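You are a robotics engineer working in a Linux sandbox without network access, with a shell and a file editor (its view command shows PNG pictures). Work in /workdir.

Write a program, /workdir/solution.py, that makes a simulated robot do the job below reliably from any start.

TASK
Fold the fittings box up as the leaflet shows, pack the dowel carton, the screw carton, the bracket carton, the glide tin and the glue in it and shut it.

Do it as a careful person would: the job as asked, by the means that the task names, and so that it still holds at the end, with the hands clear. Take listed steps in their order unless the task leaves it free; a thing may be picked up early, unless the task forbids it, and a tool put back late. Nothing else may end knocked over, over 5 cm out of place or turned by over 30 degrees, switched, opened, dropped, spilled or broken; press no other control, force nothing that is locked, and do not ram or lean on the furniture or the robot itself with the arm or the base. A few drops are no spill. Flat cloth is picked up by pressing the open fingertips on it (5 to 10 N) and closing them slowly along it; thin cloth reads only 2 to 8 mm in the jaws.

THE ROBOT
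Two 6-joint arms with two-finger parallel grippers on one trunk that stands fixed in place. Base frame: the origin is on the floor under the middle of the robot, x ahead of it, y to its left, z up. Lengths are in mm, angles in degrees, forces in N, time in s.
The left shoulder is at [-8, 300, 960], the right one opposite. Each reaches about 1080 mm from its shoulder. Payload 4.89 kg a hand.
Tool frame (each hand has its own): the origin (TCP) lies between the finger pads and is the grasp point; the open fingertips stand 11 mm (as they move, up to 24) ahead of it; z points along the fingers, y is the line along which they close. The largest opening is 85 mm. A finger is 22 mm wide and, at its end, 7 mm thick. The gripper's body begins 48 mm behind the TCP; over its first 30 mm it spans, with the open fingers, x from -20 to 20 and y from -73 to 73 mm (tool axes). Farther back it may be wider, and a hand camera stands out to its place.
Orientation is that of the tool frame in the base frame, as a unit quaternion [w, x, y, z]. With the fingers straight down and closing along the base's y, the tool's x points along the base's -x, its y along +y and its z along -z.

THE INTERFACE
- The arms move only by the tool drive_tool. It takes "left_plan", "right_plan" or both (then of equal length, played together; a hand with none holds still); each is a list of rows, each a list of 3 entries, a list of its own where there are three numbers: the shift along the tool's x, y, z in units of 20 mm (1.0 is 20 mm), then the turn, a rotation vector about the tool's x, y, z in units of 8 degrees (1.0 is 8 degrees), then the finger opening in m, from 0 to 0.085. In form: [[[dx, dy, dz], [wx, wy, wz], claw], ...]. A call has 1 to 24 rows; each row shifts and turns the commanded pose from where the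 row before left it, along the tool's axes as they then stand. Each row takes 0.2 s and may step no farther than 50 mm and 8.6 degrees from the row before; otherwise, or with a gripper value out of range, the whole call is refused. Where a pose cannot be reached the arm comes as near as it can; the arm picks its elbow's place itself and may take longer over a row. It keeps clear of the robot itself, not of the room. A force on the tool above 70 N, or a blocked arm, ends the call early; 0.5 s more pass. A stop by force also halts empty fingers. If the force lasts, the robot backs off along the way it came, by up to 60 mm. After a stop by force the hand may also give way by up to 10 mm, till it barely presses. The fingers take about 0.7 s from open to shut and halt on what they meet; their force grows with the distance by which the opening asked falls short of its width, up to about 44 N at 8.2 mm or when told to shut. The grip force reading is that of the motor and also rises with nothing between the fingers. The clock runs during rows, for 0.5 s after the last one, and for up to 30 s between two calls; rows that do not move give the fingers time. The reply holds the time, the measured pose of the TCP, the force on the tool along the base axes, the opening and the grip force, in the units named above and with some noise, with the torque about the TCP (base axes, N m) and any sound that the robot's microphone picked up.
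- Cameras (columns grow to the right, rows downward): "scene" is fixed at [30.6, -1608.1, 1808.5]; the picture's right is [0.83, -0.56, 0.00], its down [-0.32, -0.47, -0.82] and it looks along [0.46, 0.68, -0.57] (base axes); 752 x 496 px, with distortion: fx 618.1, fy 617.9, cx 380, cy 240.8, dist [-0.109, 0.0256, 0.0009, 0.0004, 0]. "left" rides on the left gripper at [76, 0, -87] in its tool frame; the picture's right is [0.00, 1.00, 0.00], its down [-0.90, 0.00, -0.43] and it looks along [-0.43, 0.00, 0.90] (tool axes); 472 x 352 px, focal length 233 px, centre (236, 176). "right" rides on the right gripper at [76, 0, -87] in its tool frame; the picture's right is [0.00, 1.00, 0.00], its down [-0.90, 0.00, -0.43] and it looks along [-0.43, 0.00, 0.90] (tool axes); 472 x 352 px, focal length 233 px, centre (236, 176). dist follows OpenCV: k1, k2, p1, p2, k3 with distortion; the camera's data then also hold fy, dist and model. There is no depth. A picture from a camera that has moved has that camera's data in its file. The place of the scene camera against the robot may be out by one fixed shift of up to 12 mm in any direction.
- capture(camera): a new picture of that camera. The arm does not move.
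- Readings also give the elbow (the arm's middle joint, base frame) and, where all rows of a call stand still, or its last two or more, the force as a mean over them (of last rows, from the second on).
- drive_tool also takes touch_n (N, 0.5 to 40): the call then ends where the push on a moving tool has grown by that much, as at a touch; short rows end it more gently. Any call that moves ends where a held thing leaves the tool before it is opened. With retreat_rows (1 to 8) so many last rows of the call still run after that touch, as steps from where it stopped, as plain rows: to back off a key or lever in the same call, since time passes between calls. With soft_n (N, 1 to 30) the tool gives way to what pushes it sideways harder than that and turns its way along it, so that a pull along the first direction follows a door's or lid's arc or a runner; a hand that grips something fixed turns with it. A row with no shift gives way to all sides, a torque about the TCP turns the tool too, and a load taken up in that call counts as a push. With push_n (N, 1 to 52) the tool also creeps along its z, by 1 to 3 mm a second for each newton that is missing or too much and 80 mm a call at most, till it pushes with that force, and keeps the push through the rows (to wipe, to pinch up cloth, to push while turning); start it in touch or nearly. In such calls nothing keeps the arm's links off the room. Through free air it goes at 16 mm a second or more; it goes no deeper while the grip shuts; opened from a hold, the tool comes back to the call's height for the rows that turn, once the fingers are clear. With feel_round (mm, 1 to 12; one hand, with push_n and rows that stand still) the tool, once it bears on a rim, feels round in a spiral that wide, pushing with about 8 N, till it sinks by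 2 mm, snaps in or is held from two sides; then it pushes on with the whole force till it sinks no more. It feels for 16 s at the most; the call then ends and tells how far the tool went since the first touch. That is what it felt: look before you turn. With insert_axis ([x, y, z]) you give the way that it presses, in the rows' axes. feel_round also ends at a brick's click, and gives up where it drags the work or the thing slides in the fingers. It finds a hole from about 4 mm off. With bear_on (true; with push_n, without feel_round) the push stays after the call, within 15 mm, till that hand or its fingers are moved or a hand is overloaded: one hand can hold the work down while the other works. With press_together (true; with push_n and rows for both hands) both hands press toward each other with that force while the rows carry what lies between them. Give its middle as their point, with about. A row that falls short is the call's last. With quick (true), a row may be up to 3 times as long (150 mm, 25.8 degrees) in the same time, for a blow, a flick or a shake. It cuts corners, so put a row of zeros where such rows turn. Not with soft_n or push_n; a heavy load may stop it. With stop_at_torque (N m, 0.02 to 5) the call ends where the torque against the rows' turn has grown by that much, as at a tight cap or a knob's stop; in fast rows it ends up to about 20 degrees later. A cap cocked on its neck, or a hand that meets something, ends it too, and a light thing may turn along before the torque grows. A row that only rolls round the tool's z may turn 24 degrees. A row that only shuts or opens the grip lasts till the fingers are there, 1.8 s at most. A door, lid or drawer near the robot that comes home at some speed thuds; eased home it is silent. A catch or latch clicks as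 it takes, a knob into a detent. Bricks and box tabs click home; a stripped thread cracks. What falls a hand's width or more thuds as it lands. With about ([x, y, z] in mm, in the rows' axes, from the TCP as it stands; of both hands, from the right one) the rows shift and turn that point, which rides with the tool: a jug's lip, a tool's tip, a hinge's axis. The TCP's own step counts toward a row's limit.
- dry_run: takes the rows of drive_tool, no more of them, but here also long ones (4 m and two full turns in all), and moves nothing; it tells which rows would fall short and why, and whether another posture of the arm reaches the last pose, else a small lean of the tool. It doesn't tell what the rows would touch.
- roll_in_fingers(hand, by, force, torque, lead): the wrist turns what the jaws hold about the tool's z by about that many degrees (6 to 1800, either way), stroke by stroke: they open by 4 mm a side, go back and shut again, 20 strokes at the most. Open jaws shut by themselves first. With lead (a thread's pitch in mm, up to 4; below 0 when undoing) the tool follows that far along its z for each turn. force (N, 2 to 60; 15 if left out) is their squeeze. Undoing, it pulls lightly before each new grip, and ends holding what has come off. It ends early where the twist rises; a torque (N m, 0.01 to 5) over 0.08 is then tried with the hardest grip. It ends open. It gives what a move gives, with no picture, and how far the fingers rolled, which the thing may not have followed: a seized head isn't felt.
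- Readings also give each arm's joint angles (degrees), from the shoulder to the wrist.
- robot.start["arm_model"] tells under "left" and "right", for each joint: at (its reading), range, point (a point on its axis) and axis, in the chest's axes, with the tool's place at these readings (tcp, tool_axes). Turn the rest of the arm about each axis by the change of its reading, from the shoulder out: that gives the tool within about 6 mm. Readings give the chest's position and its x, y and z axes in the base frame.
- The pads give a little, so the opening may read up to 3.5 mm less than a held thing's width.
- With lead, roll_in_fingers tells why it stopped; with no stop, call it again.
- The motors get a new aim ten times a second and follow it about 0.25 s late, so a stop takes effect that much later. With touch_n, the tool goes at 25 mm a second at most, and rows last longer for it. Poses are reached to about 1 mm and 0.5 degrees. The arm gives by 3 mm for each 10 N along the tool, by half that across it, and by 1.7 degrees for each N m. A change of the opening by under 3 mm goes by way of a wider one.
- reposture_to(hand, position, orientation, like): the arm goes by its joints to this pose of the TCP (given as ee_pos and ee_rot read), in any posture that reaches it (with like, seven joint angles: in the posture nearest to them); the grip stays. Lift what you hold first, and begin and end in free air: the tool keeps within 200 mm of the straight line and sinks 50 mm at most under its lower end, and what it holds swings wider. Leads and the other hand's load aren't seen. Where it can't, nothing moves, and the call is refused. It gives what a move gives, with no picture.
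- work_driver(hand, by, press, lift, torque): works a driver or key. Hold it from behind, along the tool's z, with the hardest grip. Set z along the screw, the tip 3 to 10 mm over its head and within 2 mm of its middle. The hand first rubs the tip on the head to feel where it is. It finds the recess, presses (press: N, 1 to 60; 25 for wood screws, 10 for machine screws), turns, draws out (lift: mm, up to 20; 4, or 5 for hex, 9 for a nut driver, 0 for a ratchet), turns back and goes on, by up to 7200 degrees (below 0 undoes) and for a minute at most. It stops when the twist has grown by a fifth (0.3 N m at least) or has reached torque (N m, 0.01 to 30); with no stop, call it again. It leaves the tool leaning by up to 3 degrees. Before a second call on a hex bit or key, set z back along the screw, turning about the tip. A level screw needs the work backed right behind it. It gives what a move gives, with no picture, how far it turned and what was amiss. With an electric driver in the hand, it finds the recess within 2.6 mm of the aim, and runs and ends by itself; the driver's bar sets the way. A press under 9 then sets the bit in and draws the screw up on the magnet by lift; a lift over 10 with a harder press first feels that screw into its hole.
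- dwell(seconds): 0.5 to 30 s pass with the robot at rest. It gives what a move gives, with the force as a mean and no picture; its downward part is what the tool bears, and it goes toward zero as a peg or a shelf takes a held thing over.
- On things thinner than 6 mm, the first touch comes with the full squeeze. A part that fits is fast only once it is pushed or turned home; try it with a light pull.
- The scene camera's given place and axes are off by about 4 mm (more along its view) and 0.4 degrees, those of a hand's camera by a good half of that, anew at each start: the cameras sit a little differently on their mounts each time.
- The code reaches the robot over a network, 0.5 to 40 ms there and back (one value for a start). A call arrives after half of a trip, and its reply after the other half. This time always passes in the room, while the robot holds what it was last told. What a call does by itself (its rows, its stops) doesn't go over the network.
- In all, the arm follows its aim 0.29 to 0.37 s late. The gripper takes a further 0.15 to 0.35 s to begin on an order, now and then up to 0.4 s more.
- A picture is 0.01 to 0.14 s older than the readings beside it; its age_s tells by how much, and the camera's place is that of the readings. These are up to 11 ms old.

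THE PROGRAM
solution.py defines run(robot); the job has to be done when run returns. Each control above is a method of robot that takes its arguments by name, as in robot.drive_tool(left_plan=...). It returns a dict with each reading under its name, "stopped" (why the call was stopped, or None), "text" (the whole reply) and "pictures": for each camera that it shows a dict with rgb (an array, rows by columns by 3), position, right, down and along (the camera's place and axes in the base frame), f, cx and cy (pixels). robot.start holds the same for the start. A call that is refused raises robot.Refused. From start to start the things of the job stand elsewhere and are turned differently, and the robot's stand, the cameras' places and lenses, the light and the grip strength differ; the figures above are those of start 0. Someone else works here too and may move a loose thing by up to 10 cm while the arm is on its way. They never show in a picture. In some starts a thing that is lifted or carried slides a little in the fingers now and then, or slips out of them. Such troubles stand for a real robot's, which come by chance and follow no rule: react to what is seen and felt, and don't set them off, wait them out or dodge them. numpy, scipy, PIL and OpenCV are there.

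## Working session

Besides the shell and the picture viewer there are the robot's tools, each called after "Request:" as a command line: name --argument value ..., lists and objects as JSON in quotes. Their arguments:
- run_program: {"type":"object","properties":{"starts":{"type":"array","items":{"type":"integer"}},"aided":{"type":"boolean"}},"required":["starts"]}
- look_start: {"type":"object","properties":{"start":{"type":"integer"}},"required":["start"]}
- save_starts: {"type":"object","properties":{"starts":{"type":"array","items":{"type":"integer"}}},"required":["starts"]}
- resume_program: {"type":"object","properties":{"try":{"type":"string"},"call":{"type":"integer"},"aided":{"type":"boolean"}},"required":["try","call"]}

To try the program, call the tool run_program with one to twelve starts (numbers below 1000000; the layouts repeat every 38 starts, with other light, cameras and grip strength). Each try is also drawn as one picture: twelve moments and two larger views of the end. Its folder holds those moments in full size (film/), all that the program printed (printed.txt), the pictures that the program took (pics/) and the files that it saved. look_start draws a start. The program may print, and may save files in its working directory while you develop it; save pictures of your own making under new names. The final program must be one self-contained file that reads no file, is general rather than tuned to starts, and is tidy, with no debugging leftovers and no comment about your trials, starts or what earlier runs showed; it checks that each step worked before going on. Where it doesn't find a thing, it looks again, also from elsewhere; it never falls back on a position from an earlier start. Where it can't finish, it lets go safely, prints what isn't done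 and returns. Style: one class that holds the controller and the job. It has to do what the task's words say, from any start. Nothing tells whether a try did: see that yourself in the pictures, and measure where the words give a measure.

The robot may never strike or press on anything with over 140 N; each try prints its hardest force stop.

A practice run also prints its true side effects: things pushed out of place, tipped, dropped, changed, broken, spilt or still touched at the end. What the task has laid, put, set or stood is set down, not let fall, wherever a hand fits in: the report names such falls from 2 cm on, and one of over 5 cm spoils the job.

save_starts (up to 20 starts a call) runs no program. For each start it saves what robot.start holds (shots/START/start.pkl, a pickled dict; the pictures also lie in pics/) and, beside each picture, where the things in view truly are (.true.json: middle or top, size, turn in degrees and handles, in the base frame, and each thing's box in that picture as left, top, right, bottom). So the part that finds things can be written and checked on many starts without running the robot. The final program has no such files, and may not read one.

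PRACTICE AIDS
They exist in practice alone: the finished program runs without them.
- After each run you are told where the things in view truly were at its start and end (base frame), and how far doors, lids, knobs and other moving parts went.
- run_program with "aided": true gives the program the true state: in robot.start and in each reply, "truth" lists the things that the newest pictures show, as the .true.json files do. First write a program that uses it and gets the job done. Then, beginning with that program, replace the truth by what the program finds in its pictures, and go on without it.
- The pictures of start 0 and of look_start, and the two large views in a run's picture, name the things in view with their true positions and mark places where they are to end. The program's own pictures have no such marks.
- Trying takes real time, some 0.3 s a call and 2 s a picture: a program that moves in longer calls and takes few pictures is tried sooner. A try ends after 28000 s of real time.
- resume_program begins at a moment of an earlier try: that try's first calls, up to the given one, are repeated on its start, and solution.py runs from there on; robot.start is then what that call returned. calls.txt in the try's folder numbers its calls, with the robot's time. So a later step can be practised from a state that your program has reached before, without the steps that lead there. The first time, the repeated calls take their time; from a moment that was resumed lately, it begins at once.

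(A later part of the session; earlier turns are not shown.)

```bash
cd /workdir; cat src/p5_fold.py
```

```text
    # ---------------------------------------------------------------- folding

    def meet_edge(self, hand, outward, force):
        """Press the fingers on an edge. Gives where they met it and how much farther they aim."""
        inward = -self.box_axes() @ outward
        met = self.shift(hand, 14 * inward, touch_n=6)
        point, extra = self.fingertip(hand), 0.0
        for _ in range(4):
            push = -self.force(hand) @ inward
            if not met or push > force - 3:
                break
            step = min(3.5, (force - push) / 3.6)
            self.shift(hand, step * inward)
            extra += step
        return point, extra

    def raise_panel(self, name, first, second, depth, axes, bend, dwell):
        """Lift a flat panel by its edge, get beneath it and bend it past where it is to stay.

        First and second are two points on its crease, one for each of the two strokes.
        """
        hand, half = 'right', 11
        axis = PANELS[name][2]
        out, first, second = np.array([-axis[1], axis[0], 0.0]), np.r_[first, 0.0], np.r_[second, 0.0]
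        low = 7.5 * abs(axes[2, 1]) + half * abs(axes[2, 0])
        beside = out * (depth + half + 6)
        self.travel(hand, self.at(first + beside + 40 * UP, axes), 125)
        for spare in (0, 1.5, 0.7):
            self.skim(hand, self.at(first + beside + (5 + low) * UP, axes), spare)
            point, extra = self.meet_edge(hand, out, 13)
            radius, floor = (point - first) @ out - half - extra, point[2]
            if self.angles.get(name, 0) > 20:
                break
            self.trace(hand, [first + out * (half + radius * cos(a)) + UP * (floor + radius * sin(a))
                              for a in range(4, 33, 4)], axes, step=6)
            lifted = self.force(hand) @ self.box_axes() @ out > 4
            self.trace(hand, [first + beside + 14 * UP], axes, step=15)
            if lifted:
                break
        self.trace(hand, [second + beside + (floor + 2) * UP], axes, step=15)
        point, extra = self.meet_edge(hand, out, 9)
        second += out * np.clip((point - second) @ out - half - depth * cos(7), -2.5, 2.5)
        sweep = []
        for a in np.r_[14:bend:8, bend]:
            if a <= 90:
                reach = depth * cos(a) + 1.5 * sin(a) - extra * (1 - a / 90)
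                height = max(point[2], min(point[2] + depth * (sin(a) - sin(7)),
                                           floor + depth * sin(a) - 5 - 4 * a / 90))
            else:
                reach = (depth - 9) * cos(a) + 1.5 * sin(a)
                height = floor + 1.5 + (depth - 9) * sin(a) - 1.5 * cos(a)
            sweep.append(second + out * (reach + half) + UP * height)
        self.trace(hand, sweep + sweep[-1:] * 2, axes, step=9)
        self.wait(dwell)
        bent = np.linalg.norm(self.force(hand)) > 1.8
        self.trace(hand, sweep[:4:-1][2::2] + [second + out * (depth + 5) + 100 * UP], axes, step=15)
        if not bent:
            raise Trouble('the panel got away from the fingers')

    def outward_lean(self, hand, x, y):
        """Upright tool axes, in box axes, or leaning outward if the point is far off."""
        out = placed((x, y, 0), self.box)[:2] - ARM_FOOT[hand]
        return lean(unit(np.r_[out, 0]) @ self.box_axes(),
                    np.clip((np.linalg.norm(out) - 885) / 4.2, 0, 24), EX)

    def bend_ear(self, hand, name, axes, side, start, bend, dwell=0):
        """Swing an ear inward with the side of the shut fingers."""
        s, end = name[1], EY if name[0] == 'back ear' else -EY
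        up_side, inward = np.array([s * cos(side), 0, sin(side)]), np.array([-s * sin(side), 0, cos(side)])
        root, sweep = np.array([101.5 * s, 0, 1.5]) + 88.2 * end + 26 * up_side, []
        for a in np.r_[start:bend:12, bend]:
            along = end * cos(a) + inward * sin(a)
            behind = unit((end * sin(a) - inward * cos(a)) * (1, 1, 0))
            point = root + 38 * along + behind * (1.5 + np.abs(behind @ axes[:, :2]) @ (11, 7.5))
            sweep.append(np.r_[point[:2], 8 + 11 * np.hypot(*axes[:2, 2]) + max(3, 38 * along[2])])
        self.travel(hand, self.at(np.r_[sweep[0][:2], 62], axes), 105)
        if self.trace(hand, sweep[:1], axes, touch_n=5) and self.fingertip(hand)[2] > sweep[0][2] + 8:
            raise Trouble('the fingers came down on the ear instead of beside it')
        self.trace(hand, sweep + sweep[-1:] * (2 + 5 * dwell), axes, step=10)
        back = sweep[::-1][1:7]
        self.trace(hand, back + [np.r_[back[-1][:2], 85]], axes, step=15)

    def fold_panels(self, what, rests, holder, hold, work, look):
        """Fold panels while the other hand holds the box, till each is seen to stay up."""
        least = {name: min(0, 2 * self.angles.setdefault(name, 0)) for name in rests}
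        for tries_left in (3, 2, 1, 0):
            todo = [name for name in rests if self.angles[name] < rests[name] - 22]
            if not todo:
                self.angles.update(rests)
                return
            if not tries_left:
                raise Trouble(f'the {what} would not stay up')
            self.make_way(*(('right', 330) if holder == 'left' else ('left', -340)))
            self.hold_down(holder, *hold)
            for name in todo:
                try:
                    work(name)
                    self.angles[name] = rests[name]
                except Trouble:
                    self.withdraw(other_hand(holder))
            self.lift_off(holder)
            views = look()
            self.angles.update({name: self.measure_angle(views, name, least[name]) for name in todo})

    def make_way(self, hand, y):
        """Wait above the table beyond an end of the box."""
        self.travel(hand, (placed((20, y, 170), self.box), FINGERS_DOWN, 0))

    def look_at_tray(self, y=0, **options):
        self.make_way('left', y - 350)
        return self.inspect(0, y, 300, **options)

    def state_among(self, states):
        """The name of the shape that the box was last seen in."""
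        return min(states, key=lambda state: sum(abs(angle - self.angles.get(name, 0))
                                                 for name, angle in states[state].items()))

    def fold_sides(self):
        def work(name):
            x = 101.5 * name[1]
            self.raise_panel(name, (x, -20), (x, 25), 50, self.outward_lean('right', 1.7 * x, 0), 158, 8)

        self.angles.update({(ear, s): -20 for ear in ('front ear', 'back ear') for s in (1, -1)})
        self.fold_panels('sides', {('side', -1): 90, ('side', 1): 90}, 'left', (0, -55, 12, 45), work,
                         self.look_at_tray)

    def fold_back_ears(self):
        self.fold_panels('back ears', {('back ear', 1): 74, ('back ear', -1): 74}, 'left', (0, -55, 12, 25),
                         lambda name: self.bend_ear('right', name, lean(EY, 0, EX), 88, -50, 150),
                         self.look_at_tray)

    def fold_front_ears(self):
        def work(name):
            self.bend_ear('left', name, self.outward_lean('left', 140 * name[1], -110), 88, -50, 150)

        self.angles.update({('side', s): 86 for s in (1, -1)})
        self.fold_panels('front ears', {('front ear', -1): 75, ('front ear', 1): 75}, 'right',
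                         (0, 35, 22, 25), work, self.look_at_tray)

    def at_hem(self, y, z, slant=0, opening=0):
        """The left hand's target with the tip of its outer finger at a point before the box."""
        return self.at((0, y + opening / 2 * cos(slant), z + opening / 2 * sin(slant)),
                       lean(EY, slant, EX), opening)

    def raise_front_wall(self):
        """Lift the inner wall's edge, grip it and swing the front wall up. False if not gripped."""
        hand, hem = 'left', self.at_hem

        def swung(angle, opening=0):
            bent, held = 65 + 0.36 * angle, 38 - angle / 16
            point = (0, -91.5 - 50 * cos(angle) - held * cos(bent), 1.5 + 47.5 * sin(angle) + held * sin(bent))
            return self.at(point, lean(EY, 90 - bent, EX), opening)

        self.travel(hand, hem(-204, 40, 7, 60), 110)
        for _ in range(3):
            self.skim(hand, hem(-204, 5, 7, 60))
            self.shift(hand, 14 * self.box_axes()[:, 1], touch_n=7)
            _, edge, floor = self.fingertip(hand) - (0, 30 * cos(7), 30 * sin(7))
            radius = -149 - edge
            self.shift(hand, 4 * self.box_axes()[:, 1])
            self.move(hand, [hem(-145 - radius * cos(a), floor + radius * sin(a), 7, 60)
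                             for a in range(0, 57, 4)], step=5)
            lifted = self.force(hand) @ self.box_axes()[:, 1] < -4
            self.move(hand, [hem(-204, 28, 7, 60), hem(-204, 3 if lifted else 8, 7, 60)], step=10)
            if lifted:
                break
        self.move(hand, [hem(-145 - 51 * cos(a) - 1.5 * sin(a), max(3, 51 * sin(a) - 14), 7, 60)
                         for a in range(16, 66, 6)], step=6)
        self.move(hand, [hem(-163, 35, 15, 40), hem(-162, 35, 25, 20)] + [swung(0)] * 4)
        if not 1.2 < self.width(hand) < 6:
            self.move(hand, [swung(0, 40)] * 3 + [hem(-215, 45, 7, 60)])
            return False
        self.move(hand, [swung(angle) for angle in range(0, 92, 7)])
        self.move(hand, [swung(91, 30)] * 3 + [self.at((0, -125, z), lean(EY, 0, EX), 30) for z in (90, 115)])
        return True

    def roll_inner_wall(self, again):
        """Push the front wall upright and bring the open fingers astride it and the inner wall."""
        hand, hem = 'left', self.at_hem
        if again:
            self.travel(hand, hem(-185, 38, 35, 50), 135)
            way = [(-96, 38, 35, 50), (-95, 41, 18, 46), (-94, 42, 0, 42)]
        else:
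            self.travel(hand, hem(-195, 62, 30), 135)
            self.move(hand, [hem(-140, 64, 30), hem(-100, 66, 20), hem(-85, 66, 5), hem(-80, 62)], step=8, turn=4)
            # The narrow wall top takes its crease only when it is pressed on directly.
            self.move(hand, [hem(-80, 39)] * 16, step=4)
            way = [(-79, 59), (-58, 62), (-58, 59), (-68, 59, 0, 10), (-78, 59, 0, 20), (-88, 59, 0, 30),
                   *[(-100, 59, 0, 42)] * 3, (-98, 48, 0, 42)]
        self.move(hand, [hem(*point) for point in way], step=8, turn=4)

    def squeeze_front_wall(self):
        """Push the inner wall down and squeeze its tabs into the floor. True if it lies close."""
        def squeeze(*points):
            for y, z, opening in points:
                self.move(hand, [self.at_hem(y, z, 0, opening)] * 3, step=8)
                if self.force(hand)[2] > 30:
                    raise Trouble('the inner wall is blocked')

        hand, self.clicks = 'left', 0
        squeeze((-94, 40, 40), (-94, 30, 38), (-94, 22, 34), (-94, 12, 33))
        for _ in range(3):
            squeeze((-94, 4.5, 32), (-94, 4.5, 25), (-93, 5, 17), (-91, 6.5, 9), (-88, 8, 0))
            if self.width(hand) > 11.5:
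                squeeze((-88, 12, 0))
            if self.width(hand) < 11.5:
                break
        close = 6 < self.width(hand) < 11.5
        if close and self.clicks < 2:
            squeeze((-95, 10, 14), (-95, 26, 14), (-90.5, 26, 5))
            if self.clicks < 2:
                self.move(hand, [self.at_hem(-90.5, 9, 0, 5)] * 6, step=4)
        self.grip(hand, 30)
        self.move(hand, [self.at_hem(-103, z, 0, 30) for z in (30, 100)])
        return close

    def fold_front(self):
        for _ in range(5):
            state = self.state_among(FRONT_STATES)
            self.hold_down('right', 0, 35, 22, 40)
            try:
                if state == 'flat' and self.raise_front_wall():
                    state = 'raised'
                if state != 'flat':
                    self.roll_inner_wall(again=state != 'raised')
                    state = 'locked' if self.squeeze_front_wall() else 'rolled'
            except Trouble:
                state = None
                self.withdraw('left')
            self.lift_off('right')
            self.look_at_tray(shapes=FRONT_STATES.values())
            if state == self.state_among(FRONT_STATES) == 'locked':
                self.angles.update({(part, s): 89.5 for part in ('side', 'front ear') for s in (1, -1)})
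                return
        raise Trouble('the front wall would not lock')

    def slide_tray(self, pose):
        """Take the box by its front wall and slide it to a pose."""
        upright = lean(EY, 0, EX)
        self.rest('right', 300)
        self.travel('left', self.at((0, -88, 62), upright, 30), 125)
        self.move('left', [self.at((0, -88, 22), upright, 30)], touch_n=8)
        self.grip('left', 0)
        if 6 < self.width('left') < 12:
            self.note_box(pose)
            self.move('left', [self.at((0, -88, 22), upright)], step=10, turn=5)
        self.grip('left', 30)
        self.lift_off('left')

    def place_tray(self, pose, look):
        """Slide the box to a pose, unless it is seen to be there."""
        for tries_left in (3, 2, 1, 0):
            if np.linalg.norm((self.box - pose)[:2]) < 15 and abs(wrap(self.box[2] - pose[2])) < 5:
                return
            if not tries_left:
                raise Trouble('the box could not be slid to where it is needed')
            self.slide_tray(pose)
            look()

    def crease_lid(self):
        """Bend the flap well past upright and the wings less far, so that they stay springy."""
        def look():
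            return self.look_at_tray(140) + self.inspect(-170, 200, 260)

        def work(name):
            if name == 'flap':
                self.raise_panel(name, (-20, 314.5), (20, 314.5), 42, lean(EY, 0, EY), 170, 8)
            else:
                x = 97.2 * name[1]
                self.raise_panel(name, (x, 240), (x, 270), 42, lean(EY, 0, EX), 113, 0.5)

        self.place_tray((self.work_pose()[0], -70, 180), lambda: self.look_at_tray(140))
        self.fold_panels('flap and wings', {'flap': 101, ('wing', -1): 57, ('wing', 1): 57}, 'left',
                         (0, 200, 22, 45), work, look)

    def raise_back_wall(self):
        """Take the lid by a wing, crease it and the back wall, and leave both leaning back."""
        def swung(wall, lid, opening=0, out=0, up=0):
            return self.at(on_lid((97.2 + out, 235, 15 + up), wall, lid), lean(EY, wall + lid - 48, -EY), opening)

        self.travel('right', swung(0, 0, 50, 8, 70), 140)
        self.move('right', [swung(0, 0, 50, 8), swung(0, 0, 30)] + [swung(0, 0)] * 4)
        if not 1.2 < self.width('right') < 6:
            raise Trouble('the wing is not between the fingers')
        self.move('right', [swung(0, lid) for lid in range(0, 61, 5)]
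                  + [swung(wall, 60 - 0.62 * wall) for wall in range(0, 91, 6)])
        self.wait(4)
        self.move('right', [swung(wall, 40 - 0.4 * wall) for wall in (80, 70, 60, 50, 45)])
        self.move('right', [swung(45, 22, 44, 8)] * 3 + [swung(45, 22, 44, 8, 60)])
        self.trace('right', [(60, 150, 300)], lean(EY, 0, -EY), 44)

    def fold_back(self):
        for _ in range(3):
            self.hold_down('left', -38, -30, 24, 30, 30)
            for s in (1, -1):
                if self.angles['back ear', s] < 80:
                    self.bend_ear('right', ('back ear', s), lean(-EY, 12, EX), 89, 50, 160, 2)
                    self.angles['back ear', s] = 88
            try:
                self.raise_back_wall()
            except Trouble:
                self.withdraw('right')
            self.lift_off('left')
            self.make_way('left', -340)
            views = self.inspect(0, 40, 320, 0, 6, ({'back wall': 0, 'lid': 0}, LID_STATES['open']))
            if self.angles['back wall'] and self.measure_angle(views, 'back wall') > 23:
                return
        raise Trouble('the back wall could not be raised')

    def turn_tray(self):
        """Turn the box so that its lid is toward the robot and out of the items' way."""
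        def look():
            self.rest('left', 260)
            self.inspect(-20, -10, 300, 90, 6)

        farther = np.clip(self.edge - 620, 0, 20)
        self.place_tray((725 + farther, -70 + 1.5 * farther, 90), look)

    # ---------------------------------------------------------------- shutting

    def behind_lid(self, wall, lid, x, up=135, gap=0):
        """The right hand's target with one finger behind the lid and one round a wing at x."""
        slope = max(140, wall + lid)
        along, inner = np.array([0, cos(slope), sin(slope)]), np.array([0, -sin(slope), cos(slope)])
        pointing, opening = inner * cos(20) + EX * sin(20), 85
        finger = on_lid((x + opening * cos(20), 141.5 + up, gap), wall, lid)
        return self.at(finger + (inner * sin(20) - EX * cos(20)) * opening / 2,
                       frame(pointing, np.cross(pointing, -along)), opening)

    def beside_wing(self, wall, lid, x):
        """The left hand's target with its shut fingers against the other wing at x."""
        slope = max(135, wall + lid)
        along, inner = np.array([0, cos(slope), sin(slope)]), np.array([0, -sin(slope), cos(slope)])
        pointing = inner * cos(25) - EX * sin(25)
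        return self.at(on_lid((x + 7.5 * cos(25), 271.5, 30), wall, lid), frame(pointing, np.cross(pointing, -along)))

    def tuck_wings(self):
        """Raise the lid, pinch its wings in and lead them down between the sides."""
        right, left = self.behind_lid, self.beside_wing
        wall, lid = self.angles['back wall'], self.angles['lid']
        behind = right(wall - 5, lid - 7, -130, 155, -22)
        self.travel('right', (placed((-220, 150, 230), self.box), *behind[1:]), 230)
        self.move('right', [(placed((-200, 255, 215), self.box),), behind])
        self.travel('left', left(88, 25, 190))
        self.move('right', [right(a, max(23, lid), -130, np.interp(a, (45, 80), (155, 138)))
                            for a in np.linspace(wall, 80, 8)], step=20)
        lid = max(26, lid)
        pinch = [(86, lid, x) for x in (160, 135, 125, 115, 105, 97, 97)]
        lower = [(87, angle, 97) for angle in np.linspace(lid + 4, 70, 9)]
        for stroke in (pinch, lower, [(87, 70, 110), (87, 70, 130)]):
            limit = 110 if stroke[0][1] == 70 else 130
            self.drive({'left': [left(*point) for point in stroke],
                        'right': [right(a, b, -min(x, limit)) for a, b, x in stroke]})
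        self.move('right', [right(87, 70, -110, gap=-gap) for gap in (5, 10, 20, 40)])
        self.trace('left', [(215, -35, 120)], self.box_axes().T @ self.aim['left'][1])
        self.rest('left', 200)

    def press_lid(self):
        """Press the lid home with one finger. True if it went down level with the walls."""
        axes = lean(-EY, 10, EY)
        self.travel('right', self.at((0, -21, 125), axes), 190)
        blocked = self.trace('right', [(0, y, z) for y, z in (
            (-23, 104), (-25, 98), (-28, 88), (-32, 70), (-35, 58), (-36, 50))], axes, touch_n=12)
        down = self.fingertip('right')[2] < 55 and self.force('right')[2] > 0.8
        if down and not blocked:
            self.wait(5)
        self.shift('right', 90 * UP)
        return down

    def lid_is_tucked(self):
        """Whether the lid hides the items and no wing stands out."""
        views = self.inspect(-20, -10, 300, 90, 6, LID_STATES.values())
        inside = self.in_tray(backproject(views[-1], views[-1]['pixels'], 25))
        hidden = sum(views[-1][colour][inside].sum() for colour in ('green', 'yellow')) < 150
        self.angles.update(LID_STATES['tucked' if hidden else 'open'])
        return self.locate(views, 6) and hidden and all(
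            self.measure_angle(views, ('wing', s), 40) > 69 for s in (1, -1))

    def shut(self):
        for tries_left in (3, 2, 1, 0):
            if self.lid_is_tucked():
                break
            if not tries_left:
                raise Trouble('the wings would not go into the box')
            self.turn_tray()
            self.angles.update(LID_STATES['open'])
            self.tuck_wings()
        for _ in range(3):
            down = self.press_lid()
            self.angles.update({'back wall': 90, 'lid': 90 if down else 70})
            views = self.inspect(-130, 60, 160, 90)
            if down and self.measure_angle(views, 'lid', 60) > 83:
                return
        raise Trouble('the lid would not stay shut')

    # ---------------------------------------------------------------- the job

    def let_go(self):
        """Set down what is held, open the fingers and take both hands away."""
        for hand in ('right', 'left', 'right'):
            try:
                self.aim[hand] = self.pose(hand)
                if hand == 'right' and self.holding is not None:
                    self.holding = None
                    self.shift(hand, UP * (TABLE + 15 - self.aim[hand][0][2]), touch_n=3)
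                if self.width(hand) > 1:
                    self.grip(hand, min(85, self.width(hand) + 14))
                self.rest(hand, 280)
            except (Trouble, self.robot.Refused) as trouble:
                print(f'The {hand} hand could not be taken away: {trouble}.')

    def steps(self):
        return [('find the box and the fittings', self.survey),
                ('put the fittings aside', self.clear_table),
                ('bring the blank before both hands', self.bring_blank),
                ('measure the blank', self.calibrate),
                ('raise the sides', self.fold_sides),
                ('turn the back ears in', self.fold_back_ears),
                ('turn the front ears in', self.fold_front_ears),
                ('raise and lock the front wall', self.fold_front),
                ('crease the flap and the wings', self.crease_lid),
                ('raise the back wall', self.fold_back),
                ('turn the box', self.turn_tray),
                ('pack the fittings', self.pack),
                ('shut the box', self.shut)]

    def run(self):
        """Take the steps in order. After a mishap, let go, look at the box and take the step again."""
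        steps, mishaps = self.steps(), 0
        while steps and mishaps < 4:
            try:
                if mishaps and self.angles:
                    self.inspect(0, 0, 320, 180 - self.box[2])
                while steps:
                    steps[0][1]()
                    steps.pop(0)
            except (Trouble, self.robot.Refused) as trouble:
                print(f'Could not {steps[0][0]}: {trouble}.')
                mishaps += 1
            self.let_go()
        print('Not done: ' + '; '.join(label for label, _ in steps) + '.' if steps
              else 'The box is folded, packed and shut.')


def run(robot):
    BoxPacker(robot).run()
```

```bash
cd /workdir; cat src/p1_motion.py; cat devtail.py; cat lg.sh lg2.sh l7.sh
```

```text
    # ---------------------------------------------------------------- readings and axes

    def pose(self, hand):
        w, x, y, z = self.reading[hand + '_ee_rot']
        return (np.array(self.reading[hand + '_ee_pos'], float),
                Rotation.from_quat([x, y, z, w]).as_matrix())

    def width(self, hand):
        return self.reading[hand + '_grip_width']

    def force(self, hand):
        return np.array(self.reading[hand + '_wrist_force'])

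    def box_axes(self):
        return spin(UP * self.box[2])

    def in_box(self, point):
        return (point - np.r_[self.box[:2], TABLE]) @ self.box_axes()

    def fingertip(self, hand):
        """The point between the fingertips, in box axes."""
        position, axes = self.pose(hand)
        return self.in_box(position + axes[:, 2] * tip_length(self.width(hand)))

    def at(self, point, axes, opening=0):
        """The target that puts the fingertips at a point; point and tool axes in box axes."""
        axes = self.box_axes() @ axes
        return placed(point, self.box) - axes[:, 2] * tip_length(opening), axes, opening

    # ---------------------------------------------------------------- moving

    def fill_in(self, ways, step, turn):
        """Cut the hands' ways into rows of poses. The wrist never rolls through its back."""
        traces = {hand: [] for hand in ways}
        last = {hand: (*self.aim[hand], self.claw[hand]) for hand in ways}
        for targets in zip(*ways.values()):
            legs, count = {}, 1
            for hand, target in zip(ways, targets):
                target = [old if new is None else new for new, old in zip((*target, None, None, None), last[hand])]
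                begin, end = (np.r_[pose[0], split_turn(pose[1])] for pose in (last[hand], target))
                count = max(count, np.linalg.norm(end[:3] - begin[:3]) / step,
                            np.linalg.norm(end[3:] - begin[3:]) / turn)
                legs[hand], last[hand] = (begin, end), target
            for hand, (begin, end) in legs.items():
                for row in np.linspace(begin, end, int(np.ceil(count - 1e-6)) + 1)[1:]:
                    axes = join_turn(row[3:])
                    traces[hand].append((row[:3], axes, last[hand][2]))
        return traces

    def drive(self, ways, step=44, turn=8, **options):
        """Lead hands through targets (position, axes, opening). True if a touch ended it."""
        while any(ways.values()):
            traces, plans = self.fill_in(ways, step, turn), {}
            for hand, trace in traces.items():
                plans[hand + '_plan'] = []
                for position, axes, opening in trace[:24]:
                    old_position, old_axes = self.aim[hand]
                    twist = np.degrees(Rotation.from_matrix(old_axes.T @ axes).as_rotvec())
                    plans[hand + '_plan'].append([((position - old_position) @ old_axes / 20).tolist(),
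                                                  (twist / 8).tolist(), float(opening) / 1000])
                    self.aim[hand], self.claw[hand] = (position, axes), opening
            self.reading = self.robot.drive_tool(**plans, **options)
            self.clicks += self.reading['text'].count('click')
            stopped, done = self.reading['stopped'] or '', 24
            short = 'out of reach' in self.reading['text']
            if stopped or short:
                self.aim.update({hand: self.pose(hand) for hand in ways})
            if 'held thing left' in stopped:
                self.check_hold()
                done = int(re.search(r'row (\d+)', stopped).group(1)) - 1
            elif 'as much as was asked' in stopped:
                return True
            elif stopped or short:
                raise Trouble(stopped.split(';')[0] or 'a pose was out of reach')
            ways = {hand: trace[done:] for hand, trace in traces.items()}
        return False

    def check_hold(self):
        """Make sure that a carried item is still between the fingers."""
        if self.holding is not None:
            self.wait(1)
            if abs(self.width('right') - self.holding) > 6:
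                self.holding = None
                raise Slipped('it slipped out of the fingers')

    def move(self, hand, way, **options):
        return self.drive({hand: way}, **options)

    def shift(self, hand, by, **options):
        return self.move(hand, [(self.aim[hand][0] + by,)], **options)

    def grip(self, hand, opening):
        self.move(hand, [(None, None, opening)] * 3)

    def trace(self, hand, points, axes, opening=0, **options):
        """Lead the fingertips through points, in box axes."""
        return self.move(hand, [self.at(point, axes, opening) for point in points], **options)

    def go(self, hand, way):
        """Move through free air and reckon on from where the hand has truly come to rest."""
        self.move(hand, way + [()] * 3)
        self.aim[hand] = self.pose(hand)

    def settle(self, hand, target):
        """Go to a target and take out the arm's small error there."""
        self.go(hand, [target])
        if np.linalg.norm(self.aim[hand][0] - target[0]) > 0.7:
            self.go(hand, [target])

    def travel(self, hand, target, height=135):
        """Rise to a height over the table, go across, round the other hand, and come down."""
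        start, goal = (np.r_[p[:2], max(p[2], TABLE + height)] for p in (self.aim[hand][0], target[0]))
        way = [(start,), (goal, *target[1:]), (), target]
        other = self.aim[other_hand(hand)][0][:2]
        gaps = np.linalg.norm(np.linspace(start, goal, 20)[:, :2] - other, axis=1)
        if gaps.min() < min(170, gaps[0] - 10, gaps[-1] - 10):
            way.insert(1, (np.r_[other + (0, 175 * np.sign(ARM_FOOT[hand][1])), goal[2]],))
        self.go(hand, [(within_reach(hand, position, axes), axes, opening)
                       for position, axes, opening in self.fill_in({hand: way}, 42, 8)[hand]])

    def rest(self, hand, height=135):
        """Take a hand out of the other one's way."""
        position = (570, 230, 1030) if hand == 'left' else (620, -620, 1030)
        self.travel(hand, (np.array(position, float), FINGERS_DOWN), height)

    def wait(self, seconds):
        self.reading = self.robot.dwell(seconds=seconds)

    def hold_down(self, hand, x, y, slant, force, aside=0):
        """Pin the card to the table with shut fingers that lean away from their own arm."""
        toward = level((90 if hand == 'left' else -90) - aside)
        axes = lean(toward, slant, -toward)
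        self.travel(hand, self.at((x, y, 60), axes))
        self.settle(hand, self.at((x, y, 9 + 11 * sin(slant)), axes))
        if not self.shift(hand, -12 * UP, touch_n=3):
            raise Trouble('the card was not under the fingers')
        self.bear_down(hand, force)

    def bear_down(self, hand, force):
        """Keep pressing straight down, with no sideways push left that would drag the card."""
        options = dict(push_n=force, bear_on=True, insert_axis=(-UP @ self.aim[hand][1]).tolist())
        self.move(hand, [()] * 5, **options)
        sideways = self.force(hand) * (1, 1, 0)
        if np.linalg.norm(sideways) > 4:
            self.move(hand, [(self.aim[hand][0] + sideways / 3.2,)] * 4, **options)

    def lift_off(self, hand):
        position, axes = self.aim[hand]
        self.move(hand, [(within_reach(hand, position + 110 * UP, axes),)])
        self.aim[hand] = self.pose(hand)

    def withdraw(self, hand):
        """Let go of the card, wherever the hand has stopped, and rise."""
        self.aim[hand] = self.pose(hand)
        if self.width(hand) > 1:
            self.grip(hand, min(85, self.width(hand) + 14))
        self.lift_off(hand)

    def skim(self, hand, target, spare=0):
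        """Bring fingertips from a target 5 mm over the table down to brush it, or its level."""
        self.settle(hand, target)
        touched = self.shift(hand, -6.5 * UP, touch_n=2)
        sunk = target[0][2] - self.pose(hand)[0][2]
        if touched and sunk < 2.7:
            raise Trouble('the fingers came down on the card instead of beside it')
        self.shift(hand, UP * (spare + (-0.7 if touched and sunk < 5.6 else sunk - 4.9)))


# ======== development harness (not part of the final program) ========
import pickle, sys, traceback, os, glob
np.set_printoptions(precision=1, suppress=True, linewidth=250)
SH={'right side':'Rs','left side':'Ls','right front ear':'Rfe','left front ear':'Lfe','right back ear':'Rbe','left back ear':'Lbe','front wall':'fw','wall top':'wt','inner wall':'iw','back wall':'bw','lid':'lid','lid flap':'flap','right lid wing':'Rw','left lid wing':'Lw'}
LOW={'drive','move','shift','grip','trace','travel','settle','wait','call','wrapped','<lambda>','<listcomp>','run','look','<genexpr>'}
class Spy:
    def __init__(s,robot):
        s.robot=robot; s.start=robot.start; s.Refused=robot.Refused; s.n=0; s.b=None; s.f=open('log.txt','w'); s.truth={}; s.pics=[]
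    def say(s,*a): print(*a,file=s.f,flush=True)
    def __getattr__(s,name):
        def call(**kw):
            r=getattr(s.robot,name)(**kw); s.n+=1; b=s.b
            who=[f.name for f in traceback.extract_stack() if f.filename.endswith('solution.py') and f.name not in LOW][-2:]
            T={t['name']:t for t in r.get('truth',[])}; s.truth.update(T)
            if name=='capture':
                c=kw['camera']; s.pics.append(dict(n=s.n,who=who,camera=c,pic=r['pictures'][c],claw=b.claw.get(c),truth=T,box=b.box,maps=(b.edge,b.table_gap,b.leaflet_gap),angles=dict(b.angles),err=b.mount_error.copy(),tc=b.table_colour))
                s.say(s.n,'LOOK',c,*who); return r
            old=b.reading; b.reading=r; x=''
            for h in HANDS:
                if h+'_plan' in kw or name=='dwell':
                    if b.box is None: x+=f" {h[0].upper()} tcp{b.pose(h)[0]}"
                    else: x+=f" {h[0].upper()}{b.fingertip(h)} F{b.force(h)@b.box_axes()} w{b.width(h):.1f}"
                elif b.box is not None and np.linalg.norm(b.force(h))>8: x+=f" ({h[0]}{(b.force(h)@b.box_axes()).round().astype(int)}z{b.fingertip(h)[2]:.1f})"
            b.reading=old
            if r['stopped'] and 'as much as was asked' not in r['stopped']: open('stops.txt','a').write(f"--- {s.n}\n{r['text']}\n")
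            a=' '.join(f"{v}{T['fittings box '+k]['now']:.0f}" for k,v in SH.items() if 'fittings box '+k in T and abs(T['fittings box '+k]['now'])>1.5)
            t=T.get('fittings box'); st=(r['stopped'] or '')
            st='TOUCH' if 'as much as was asked' in st else st[:70]
            ex=[l.strip()[:150] for l in r['text'].split('\n') if 'heard' in l or 'out of reach' in l]
            s.say(s.n,f"{r['time']:.0f}s",'/'.join(who),x,'|',t and '%.0f %.0f %.0f'%(*t['centre'][:2],t['yaw']%360) or '',a,st,*ex)
            return r
        return call
def run(robot):
    spy=Spy(robot); b=BoxPacker(spy); spy.b=b; first=0
    steps=b.steps()
    if robot.start['time']>1:
        st=pickle.load(open(RESUME,'rb')); first=st.pop('stage'); spy.n=st.pop('n'); b.__dict__.update(st)
        b.mount_error,b.table_colour=[x['right'] if isinstance(x,dict) else x for x in (b.mount_error,b.table_colour)]
        b.wait(.5); b.aim={h:b.pose(h) for h in HANDS}
    def hook(name,fmt):
        f=getattr(b,name)
        def wrapped(*a,**k):
            r=f(*a,**k); spy.say('   =',name,fmt(r,*a)); return r
        setattr(b,name,wrapped)
    def boxerr():
        t=spy.truth.get('fittings box')
        return f"{b.box}"+(f" err{np.r_[b.box[:2]-t['centre'][:2],wrap(b.box[2]-t['yaw'])]}" if t else '')
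    def itemerr(r,v,n):
        if not r: return n+' none'
        t=spy.truth.get(n); m=r['pose'][:2]+level(r['pose'][2])[:2]*12.5*(n=='glue')
        return f"{n} {r['pose']} {r['size']} m{r['match']:.2f}"+(f" err{np.r_[m-t['centre'][:2],wrap(r['pose'][2]-t['yaw'],180)]}" if t else '')
    hook('locate',lambda r,*a:f'{r} '+boxerr()); hook('fit_box',lambda r,*a:f'n={r[2]} '+' '.join(f'{k}:{v:.0f}' for k,v in r[1].items() if abs(v-a[2][k])>2.5))
    hook('measure_angle',lambda r,v,n,*a:f'{n} {r}'); hook('find_item',itemerr)
    hook('plan_pushes',lambda r,*a:[(np.round(p[0]),p[2],round(1/p[4]),L) for p,L in r]); hook('parking_spots',lambda r:np.array(r).tolist())
    hook('map_table',lambda r,*a:b.edge)
    def stage(i,label,f):
        def go():
            pickle.dump({**{k:v for k,v in b.__dict__.items() if k not in('robot','reading','aim') and not callable(v)},'stage':i,'n':spy.n},open(f'state{i}.pkl','wb'))
            spy.say('=====',i,label,'call',spy.n); print(f"[{i}:{spy.n}@{b.reading['time']:.0f}s]",end=' ')
            if i>LAST: raise SystemExit
            f()
            if i==3: spy.say('   mount',b.mount_error,boxerr())
        return label,go
    b.steps=lambda:[stage(i,*s) for i,s in enumerate(steps)][first:]
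    try:
        if TEST: exec(TEST,{**globals(),'b':b,'spy':spy})
        else: b.run()
    except SystemExit: pass
    except Exception: traceback.print_exc(file=sys.stdout)
    finally: pickle.dump(spy.pics,open('pics.pkl','wb'))
#!/bin/bash
# lg.sh RUN FROM_STAGE [TO_STAGE] [width]   RUN = 059 or 059_start6
f=/workdir/runs/$1/log.txt; [ -f $f ] || f=$(ls /workdir/runs/$1*/log.txt | head -1)
awk -v a=$2 -v b=${3:-99} '/^=====/{s=$2} s>=a&&s<=b' $f | sed 's/  */ /g; s/\[ /[/g; s/ \]/]/g' | cut -c1-${4:-200}
#!/bin/bash
./lg.sh $1 $2 ${3:-99} 400 | sed -E 's/(Rs|Ls|Rfe|Lfe|fw)(89|90|91) //g; s/wt(79|80|81) //; s/iw(98|99|100) //; s/stopped in row/SR/; s/work.raise_panel/rp/; s/ w0\.[0-9]//' | cut -c1-${4:-200}
./lg2.sh $1 7 7 300 | grep "roll_inner\|squeeze\|lock_front\|withdraw\|swung\|raise_front_wall L" | sed -E 's/ (Rbe|Lbe)[0-9]+//g; s/fold_front.//; s/\| 7.. -1.. 1[78].//; s/\(r[^)]*\)//; s/(squeeze_front_wall.squeeze|lock_front_wall|<module>.)//; s/SR . \(left hand\): the held.*comman/HELD/; s/L\[[-0-9.]+ /[/; s/F\[[-0-9.]+ /F[/; s/ [0-9]+s / /; s/  +/ /g' | cut -c1-130
```

```bash
cd /workdir; cat src/p2_vision.py
```

```text
    # ---------------------------------------------------------------- pictures

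    def look(self):
        """A view from the camera on the right hand."""
        picture = self.robot.capture(camera='right')['pictures']['right']
        return self.read_picture(picture, self.claw['right'])

    def read_picture(self, picture, opening):
        """A view: the camera's geometry and, pixel by pixel, which colour it shows."""
        rgb = cv2.GaussianBlur(picture['rgb'].astype(np.float32), (0, 0), 0.6) + 4
        log = np.log(rgb)
        chroma = log[..., ::2] - log[..., 1:2]
        row, column = np.indices(rgb.shape[:2])
        aside = np.abs(column - picture['cx']) - 1.85 * opening / 2
        below = row - (196 + opening / 7)
        fingers = ((below >= 0) & (aside >= -12 - below / 8)
                   & (aside <= np.maximum(40 + below / 2, 2 * below - 2)))
        clear = (rgb.max(2) > 24) & (row < 335) & ~fingers
        table, light = self.colour_of_table(chroma[clear], log[..., 1][clear])
        chroma -= table
        distance = np.array([np.hypot(chroma[..., 0] - a, chroma[..., 1] - b)
                             for a, b in COLOURS.values()])
        nearest = distance.argmin(0)
        view = {name: ((nearest == k) & clear).astype(np.float32) for k, name in enumerate(COLOURS)}
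        view['white'] *= log[..., 1] > light + 0.15
        view.update(clear=clear.astype(np.float32), pixels=np.dstack([column, row]),
                    flutes=cv2.morphologyEx(log[..., 0], cv2.MORPH_BLACKHAT, np.ones((5, 5))) * clear,
                    warmth=(rgb[..., 0] / np.exp(table[0]) - rgb[..., 2] / np.exp(table[1])),
                    f=picture['f'], centre=np.array([picture['cx'], picture['cy']]),
                    given=(np.array(picture['position'], float), np.column_stack(
                        [picture['right'], picture['down'], picture['along']])))
        view.update(self.mounted(view, self.mount_error))
        if 'back wall' in self.angles:
            # In the warm light inside the box the blue carton takes on the table's colour.
            inside = self.in_tray(backproject(view, view['pixels'], 25))
            view['blue'] += view['table'] * inside
        return view

    def colour_of_table(self, chroma, light):
        """The colour and brightness of the table top, the bluest large surface in view."""
        if self.table_colour is None:
            counts, reds, blues = np.histogram2d(*chroma.T, bins=100, range=[(-1.5, 1.5)] * 2)
            counts = cv2.GaussianBlur(counts, (0, 0), 1)
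            peaks = np.argwhere((counts == cv2.dilate(counts, np.ones((5, 5))))
                                & (counts > 0.06 * counts.max()))
            red, blue = max(peaks, key=lambda peak: peak[1] - peak[0])
            self.table_colour = np.array([reds[red], blues[blue]]) + 0.015
        colour = self.table_colour
        for _ in range(3):
            near = np.linalg.norm(chroma - colour, axis=1) < 0.08
            if near.sum() < 500:
                return colour, np.median(light) - 0.25
            colour = chroma[near].mean(0)
        return colour, np.median(light[near])

    @staticmethod
    def mounted(view, error):
        """The place and axes of a view's camera with a shift and a turn on its mount."""
        eye, axes = view['given']
        return {**view, 'eye': eye + axes @ error[:3], 'axes': axes @ spin(error[3:])}

    # ---------------------------------------------------------------- the table

    def map_table(self, views):
        """Find the table's edges and how far each spot on it is from them and the leaflet."""
        blue, card, white = (sum(sample(view[colour], project(view, MAP_CELLS)) for view in views)
                             for colour in ('table', 'card', 'white'))
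        blue = cv2.morphologyEx((blue > 0.5).astype(np.uint8), cv2.MORPH_OPEN, np.ones((5, 5)))
        rows = longest_run(blue.sum(1) > 25)
        columns = longest_run((blue | (card > 0.5))[rows[0]:rows[0] + 60].sum(0) > 30)
        if np.ptp(rows) < 60 or np.ptp(columns) < 180:
            raise Trouble('the table is not in view')
        self.edge = MAP_CORNER[0] + CELL * rows[0]
        top = np.zeros(MAP_SHAPE, np.uint8)
        top[rows[0]:-1, columns[0]:columns[-1] + 1] = 1
        white = ((white > 0.5) & (top > 0) & (blue == 0)
                 & (MAP_CELLS[..., 0] > self.edge + 300)).astype(np.uint8)
        white = cv2.morphologyEx(white, cv2.MORPH_CLOSE, np.ones((3, 3)))
        _, labels, sizes, _ = cv2.connectedComponentsWithStats(white)
        leaflet = (sizes[labels, cv2.CC_STAT_AREA] > 8000 / CELL ** 2) & (labels > 0)
        leaflet = np.maximum.accumulate(leaflet, axis=0)
        self.leaflet_gap = distance_from(leaflet) - distance_from(~leaflet)
        self.table_gap = distance_from(top == 0)

    @staticmethod
    def read_map(grid, points):
        index = ((np.asarray(points)[..., :2] - MAP_CORNER) / CELL).round().astype(int)
        index = np.clip(index, 0, np.array(MAP_SHAPE) - 1)
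        return grid[index[..., 0], index[..., 1]]

    # ---------------------------------------------------------------- the box

    @staticmethod
    def silhouette(view, pose, angles, zoom=1):
        frames = panel_frames(angles)
        image = np.zeros(np.array(view['card'].shape) * zoom, np.uint8)
        for name, panel in PANELS.items():
            turn, shift = frames[name]
            corners = placed(prism(panel[3], CARD) @ turn.T + shift, pose)
            if ((corners - view['eye']) @ view['axes'][:, 2]).min() > 5:
                paint(image, (project(view, corners) + 0.5) * zoom - 0.5)
        return image

    def overlap(self, views, pose, angles):
        """How many more card pixels than table pixels the box would cover."""
        for view in views:
            if 'votes' not in view:
                over_table = self.read_map(self.table_gap, backproject(view, view['pixels'], 0)) > 12
                view['votes'] = (view['card'] - view['table']) * over_table
        return sum(float((view['votes'] * self.silhouette(view, pose, angles)).sum()) for view in views)

    def search_blank(self, views):
        """The pose of the flat blank, wherever it lies, to a few millimetres."""
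        card, seen = (sum(sample(view[layer], project(view, MAP_CELLS)) for view in views)
                      for layer in ('card', 'clear'))
        likeness = (2 * card - seen) / np.maximum(seen, 1) * (self.leaflet_gap > 0)
        found = []
        for yaw in range(0, 360, 3):
            shape = np.zeros((161, 161), np.uint8)
            for panel in PANELS.values():
                paint(shape, placed(prism(panel[3], 0), (0, 0, yaw))[:, 1::-1] / CELL + 80)
            score = cv2.filter2D(likeness, -1, (shape / shape.sum()).astype(np.float32),
                                 borderType=cv2.BORDER_CONSTANT)
            index = np.unravel_index(score.argmax(), score.shape)
            found.append((score.max(), *MAP_CELLS[index][:2], yaw))
        score, *pose = max(found)
        return np.array(pose) if score > 0.6 else None

    def outline_matches(self, view, pose, angles, reach):
        """Points of the box's outline, and where card gives way to table near each of them."""
        frames, zoom = panel_frames(angles), 3
        covered = self.silhouette(view, pose, angles, zoom).astype(np.float32)
        offsets = np.arange(-reach - 4, reach + 4.1, 0.5)
        matches = []
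        for name, panel in PANELS.items():
            points, ways = along_outline(panel[3], 7)
            points = np.vstack([np.c_[points, np.full(len(points), z)] for z in (0, 0, CARD, CARD)])
            ways = np.vstack([np.c_[ways, np.zeros(len(ways))] * s for s in (1, -1, 1, -1)])
            turn, shift = frames[name]
            pixels, ahead = (project(view, placed(p @ turn.T + shift, pose))
                             for p in (points, points + ways))
            length = np.linalg.norm(ahead - pixels, axis=1, keepdims=True)
            normals = (ahead - pixels)[:, ::-1] * [1, -1] / np.maximum(length, 1e-9)
            keep = (sample(view['clear'], pixels) > 0.9) & (length[:, 0] > 0.15)
            for out in (0.7, 3):
                keep &= sample(covered, (pixels + out * normals + 0.5) * zoom - 0.5) < 0.5
            if not keep.any():
                continue
            points, pixels, normals = points[keep], pixels[keep], normals[keep]
            line = pixels[:, None] + offsets[:, None] * normals[:, None]
            warmth = sample(view['warmth'], line)
            drop = (warmth[:, 6:-10] - warmth[:, 10:-6]) * (
                (sample(view['card'], line)[:, 2:-14] > 0.5)
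                & (sample(view['table'], line)[:, 15:-1] > 0.5))
            at = (drop / (1 + (offsets[8:-8] / reach) ** 2)).argmax(1)
            rows = np.flatnonzero(drop[np.arange(len(at)), at] > 3)
            window = at[rows, None] + np.arange(2, 15)
            slope = np.maximum(-np.diff(warmth[rows[:, None], window]), 0) ** 2
            offset = (slope * (offsets[window[:, :-1]] + 0.25)).sum(1) / slope.sum(1)
            matches.append((name, points[rows], normals[rows],
                            pixels[rows] + offset[:, None] * normals[rows]))
        return matches

    def fit_box(self, views, pose, angles, reaches=(10, 5, 3), slack=3.0, calibrate=False):
        """Fit the box's pose and raised panels, and if asked the camera's mount, to the views.

        Gives the pose, the angles and how many outline points agree with them.
        """
        raised = [name for name, angle in angles.items() if angle]
        first = np.r_[pose, [angles[name] for name in raised], np.zeros(6 * calibrate)]
        spread = np.r_[12, 12, 5, np.full(len(raised), slack), ([3] * 3 + [0.3] * 3) * calibrate]

        def unpack(values):
            mount = values[-6:] if calibrate else self.mount_error
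            return (values[:3], dict(zip(raised, values[3:])),
                    [self.mounted(view, mount) for view in views], mount)

        def misses(values):
            place, bends, optics, _ = unpack(values)
            frames, errors = panel_frames(bends), [np.zeros(0)]
            for lens, found in zip(optics, matches):
                if found:
                    points = np.vstack([p @ frames[n][0].T + frames[n][1] for n, p, _, _ in found])
                    normals, targets = (np.vstack([match[k] for match in found]) for k in (2, 3))
                    errors.append(((project(lens, placed(points, place)) - targets) * normals).sum(1))
            return np.concatenate(errors)

        def costs(values):
            soft = reach / 4
            return np.r_[soft * np.arcsinh(misses(values) / soft), (values - first) / spread]

        values = first
        for reach in reaches:
            place, bends, optics, _ = unpack(values)
            matches = [self.outline_matches(lens, place, bends, reach) for lens in optics]
            values = least_squares(costs, values, x_scale=spread, max_nfev=12, ftol=1e-4).x
        place, bends, _, self.mount_error = unpack(values)
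        return place, bends, int((np.abs(misses(values)) < 1.2).sum())

    def locate(self, views, slack=3.0, shapes=({},)):
        """Bring the box's pose up to date, and its angles, if it may have one of several shapes."""
        def fit(start, angles):
            pose, top = climb(lambda pose: self.overlap(views, pose, angles)
                              - 12 * np.linalg.norm((pose - start) * (1, 1, 3)), start, (32, 32, 10), 3)
            return top, pose, angles

        shapes = [{**self.angles, **shape} for shape in shapes]
        fits = [fit(self.box, angles) for angles in shapes]
        card = sum(np.maximum(view['votes'], 0).sum() for view in views)
        if max(top for top, _, _ in fits) < 0.85 * card:
            starts = self.box + (np.indices((7, 7, 3)).reshape(3, -1).T - (3, 3, 1)) * (55, 55, 22)
            for angles in shapes:
                ranked = sorted(starts, key=lambda start: -self.overlap(views, start, angles))
                fits += [fit(start, angles) for start in ranked[:3]]
        top, rough, angles = max(fits, key=lambda fit: fit[0])
        pose, _, agreeing = self.fit_box(views, rough, angles, slack=slack)
        if agreeing < 20 or top < 0.5 * card:
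            return False
        self.angles = angles
        self.note_box(pose)
        return True

    def note_box(self, pose):
        """Take note of a new pose of the box; what lies in it goes along."""
        for item in self.items.values():
            if item['floor']:
                spot = placed(self.in_box(np.r_[item['pose'][:2], TABLE]), pose)
                item['pose'] = np.r_[spot[:2], item['pose'][2] + pose[2] - self.box[2]]
        self.box = np.array(pose, float)

    def inspect(self, x, y, height=300, heading=0, slack=3.0, shapes=({},)):
        """Look down on a point of the box and locate it; again from another side if need be."""
        views = []
        for turn, more in ((heading, 0), (90 - heading, 40)):
            position = placed((x, y, height + more), self.box) - 10 * level(turn)
            self.travel('right', (position, pitched(turn, 0), 0), height + more)
            views.append(self.look())
            if self.locate(views, slack, shapes):
                return views
        raise Trouble('the box is not to be seen')

    def calibrate(self):
        """Learn how the camera sits on its mount from views of the flat blank."""
        views = []
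        for x, y, height, heading in ((-40, 80, 260, 0), (20, 40, 200, 90), (-60, -60, 130, 0), (20, 90, 200, -90)):
            self.travel('right', (placed((x, y, height), self.box), pitched(heading, 0), 0))
            views.append(self.look())
        self.locate(views)
        self.box, _, agreeing = self.fit_box(views, self.box, {}, calibrate=True)
        if agreeing < 200:
            raise Trouble('the blank is not to be seen')

    def measure_angle(self, views, name, least=0, most=105):
        """The angle of a crease as the views show it; the expected one where they can't tell."""
        rim = along_outline(PANELS[name][3], 2)[0]
        rim = np.c_[rim, np.full(len(rim), CARD / 2)]
        heights = rim @ panel_frames({**self.angles, name: 60})[name][0][2]
        rim = rim[heights > heights.max() - 9]
        flutes = [np.minimum(cv2.dilate(view['flutes'], np.ones((3, 3))), 0.4) for view in views]

        def score(angle):
            angles = {**self.angles, name: angle}
            turn, shift = panel_frames(angles)[name]
            points = placed(rim @ turn.T + shift, self.box)
            cut_edge = sum(sample(dark, project(view, points)).sum() for dark, view in zip(flutes, views))
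            return self.overlap(views, self.box, angles) + 25 * cut_edge - 1.5 * abs(angle - self.angles[name])

        return max(np.arange(least, most + 1, 3.0), key=score)

    # ---------------------------------------------------------------- the fittings

    @staticmethod
    def item_parts(name, size):
        """The convex parts of an item that lies with this length, width and height."""
        length, width, height = size
        if name == 'glide tin':
            disc = [(cos(a), sin(a)) for a in range(0, 360, 20)]
            if width == length:
                return [prism(np.array(disc) * length / 2, height)]
            return [np.array([(x * length / 2, y, (z + 1) * height / 2)
                              for x, z in disc for y in (-width / 2, width / 2)])]
        body = prism(mirrored([(length / 2, -width / 2), (length / 2, width / 2)]), height)
        if name != 'glue':
            return [body]
        middle = UP * height / 2
        body = np.vstack([body - np.sign(body - middle) * 4 * (1 - axis) for axis in np.eye(3)])
        return [body, np.array([middle + (length / 2 + x, r * cos(a), r * sin(a))
                                for x, r in ((0, 7), (NOZZLE, 2)) for a in range(0, 360, 60)])]

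    def fit_item(self, view, name, spot, floor):
        """The pose and size of an item near a spot that best explain the view, or None."""
        colour, (length, width, height), _ = ITEMS[name]
        around = project(view, placed(prism(mirrored([(70, -70), (70, 70)]), 45), (*spot[:2], 0)))
        low = np.clip(around.min(0), 0, np.array(view['card'].shape[::-1]) - 8).astype(int)
        high = np.maximum(around.max(0).astype(int), low + 8)
        layers = {layer: view[layer][low[1]:high[1], low[0]:high[0]] for layer in (*COLOURS, 'clear')}
        own, square = layers[colour], np.ones((5, 5))
        inside = cv2.morphologyEx(own + layers['white'] * (name != 'glide tin'), cv2.MORPH_CLOSE, square)
        outside = cv2.morphologyEx(layers['card'], cv2.MORPH_OPEN, square) + sum(
            layers[other] for other in COLOURS if other not in (colour, 'card', 'white'))
        likeness = cv2.GaussianBlur(inside - outside * (1 - inside), (0, 0), 1.2)
        likeness, own, clear = (cv2.resize(layer, None, fx=2, fy=2)
                                for layer in (likeness, own, layers['clear']))

        def cover(pose):
            image = np.zeros(own.shape, np.uint8)
            for part in parts:
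                paint(image, (project(view, placed(part + UP * floor, pose)) - low) * 2 + 0.5)
            return image

        def score(pose):
            return cv2.sumElems(likeness * cover(pose))[0]

        fits = []
        for size, trust in (((length, width, height), 1.0), ((length, height, width), 0.92)):
            parts = self.item_parts(name, size)
            turns = range(0, 360 if name == 'glue' else 180 if size[0] != size[1] else 1, 30)
            rough = max((climb(score, (*spot[:2], yaw), (6, 6, 10), 1) for yaw in turns),
                        key=lambda fit: fit[1])
            pose, top = climb(score, rough[0], (3, 3, 5))
            image = cover(pose)
            area = max(image.sum(), 1)
            whole = image[[0, -1]].sum() + image[:, [0, -1]].sum() == 0
            seen = whole and (clear * image).sum() > 0.85 * area and (own * image).sum() > 0.03 * area
            fits.append((top * trust, seen, {'pose': pose, 'size': size, 'floor': floor, 'match': top / area}))
        _, seen, fit = max(fits, key=lambda fit: fit[0])
        return fit if seen and fit['match'] > 0.55 else None

    def spots(self, view, colours):
        """Where on the table the view shows patches of these colours, the largest first."""
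        found = []
        for colour in colours:
            patches = cv2.morphologyEx(view[colour].astype(np.uint8), cv2.MORPH_CLOSE, np.ones((5, 5)))
            _, _, stats, middles = cv2.connectedComponentsWithStats(patches)
            for pixels, middle in zip(stats[1:, cv2.CC_STAT_AREA], middles[1:]):
                spot = backproject(view, middle, 18)
                area = pixels * ((spot - view['eye']) @ view['axes'][:, 2] / view['f']) ** 2
                if (pixels > 5 and 50 < area < 9000 and self.read_map(self.table_gap, spot) > 0
                        and self.read_map(self.leaflet_gap, spot) > -30):
                    found.append((area, spot))
        return [spot for _, spot in sorted(found, key=lambda entry: -entry[0])]

    def find_item(self, view, name):
        """The item, if this view shows it from near by, on the table or in the box."""
        fits = [self.fit_item(view, name, spot, CARD * self.in_tray(spot))
                for spot in self.spots(view, [ITEMS[name][0]])[:3]
                if np.linalg.norm(spot - view['eye']) < 340]
        return max(filter(None, fits), key=lambda fit: fit['match'], default=None)

    def beyond_walls(self, points):
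        """How far points on the table lie outside the box's walls, once these are up."""
        offsets = (np.asarray(points)[..., :2] - self.box[:2]) @ self.box_axes()[:2, :2]
        return (np.abs(offsets - (0, 3)) - (101, 90)).max(-1) + 1000 * ('back wall' not in self.angles)

    def in_tray(self, points):
        return self.beyond_walls(points) < 0
```

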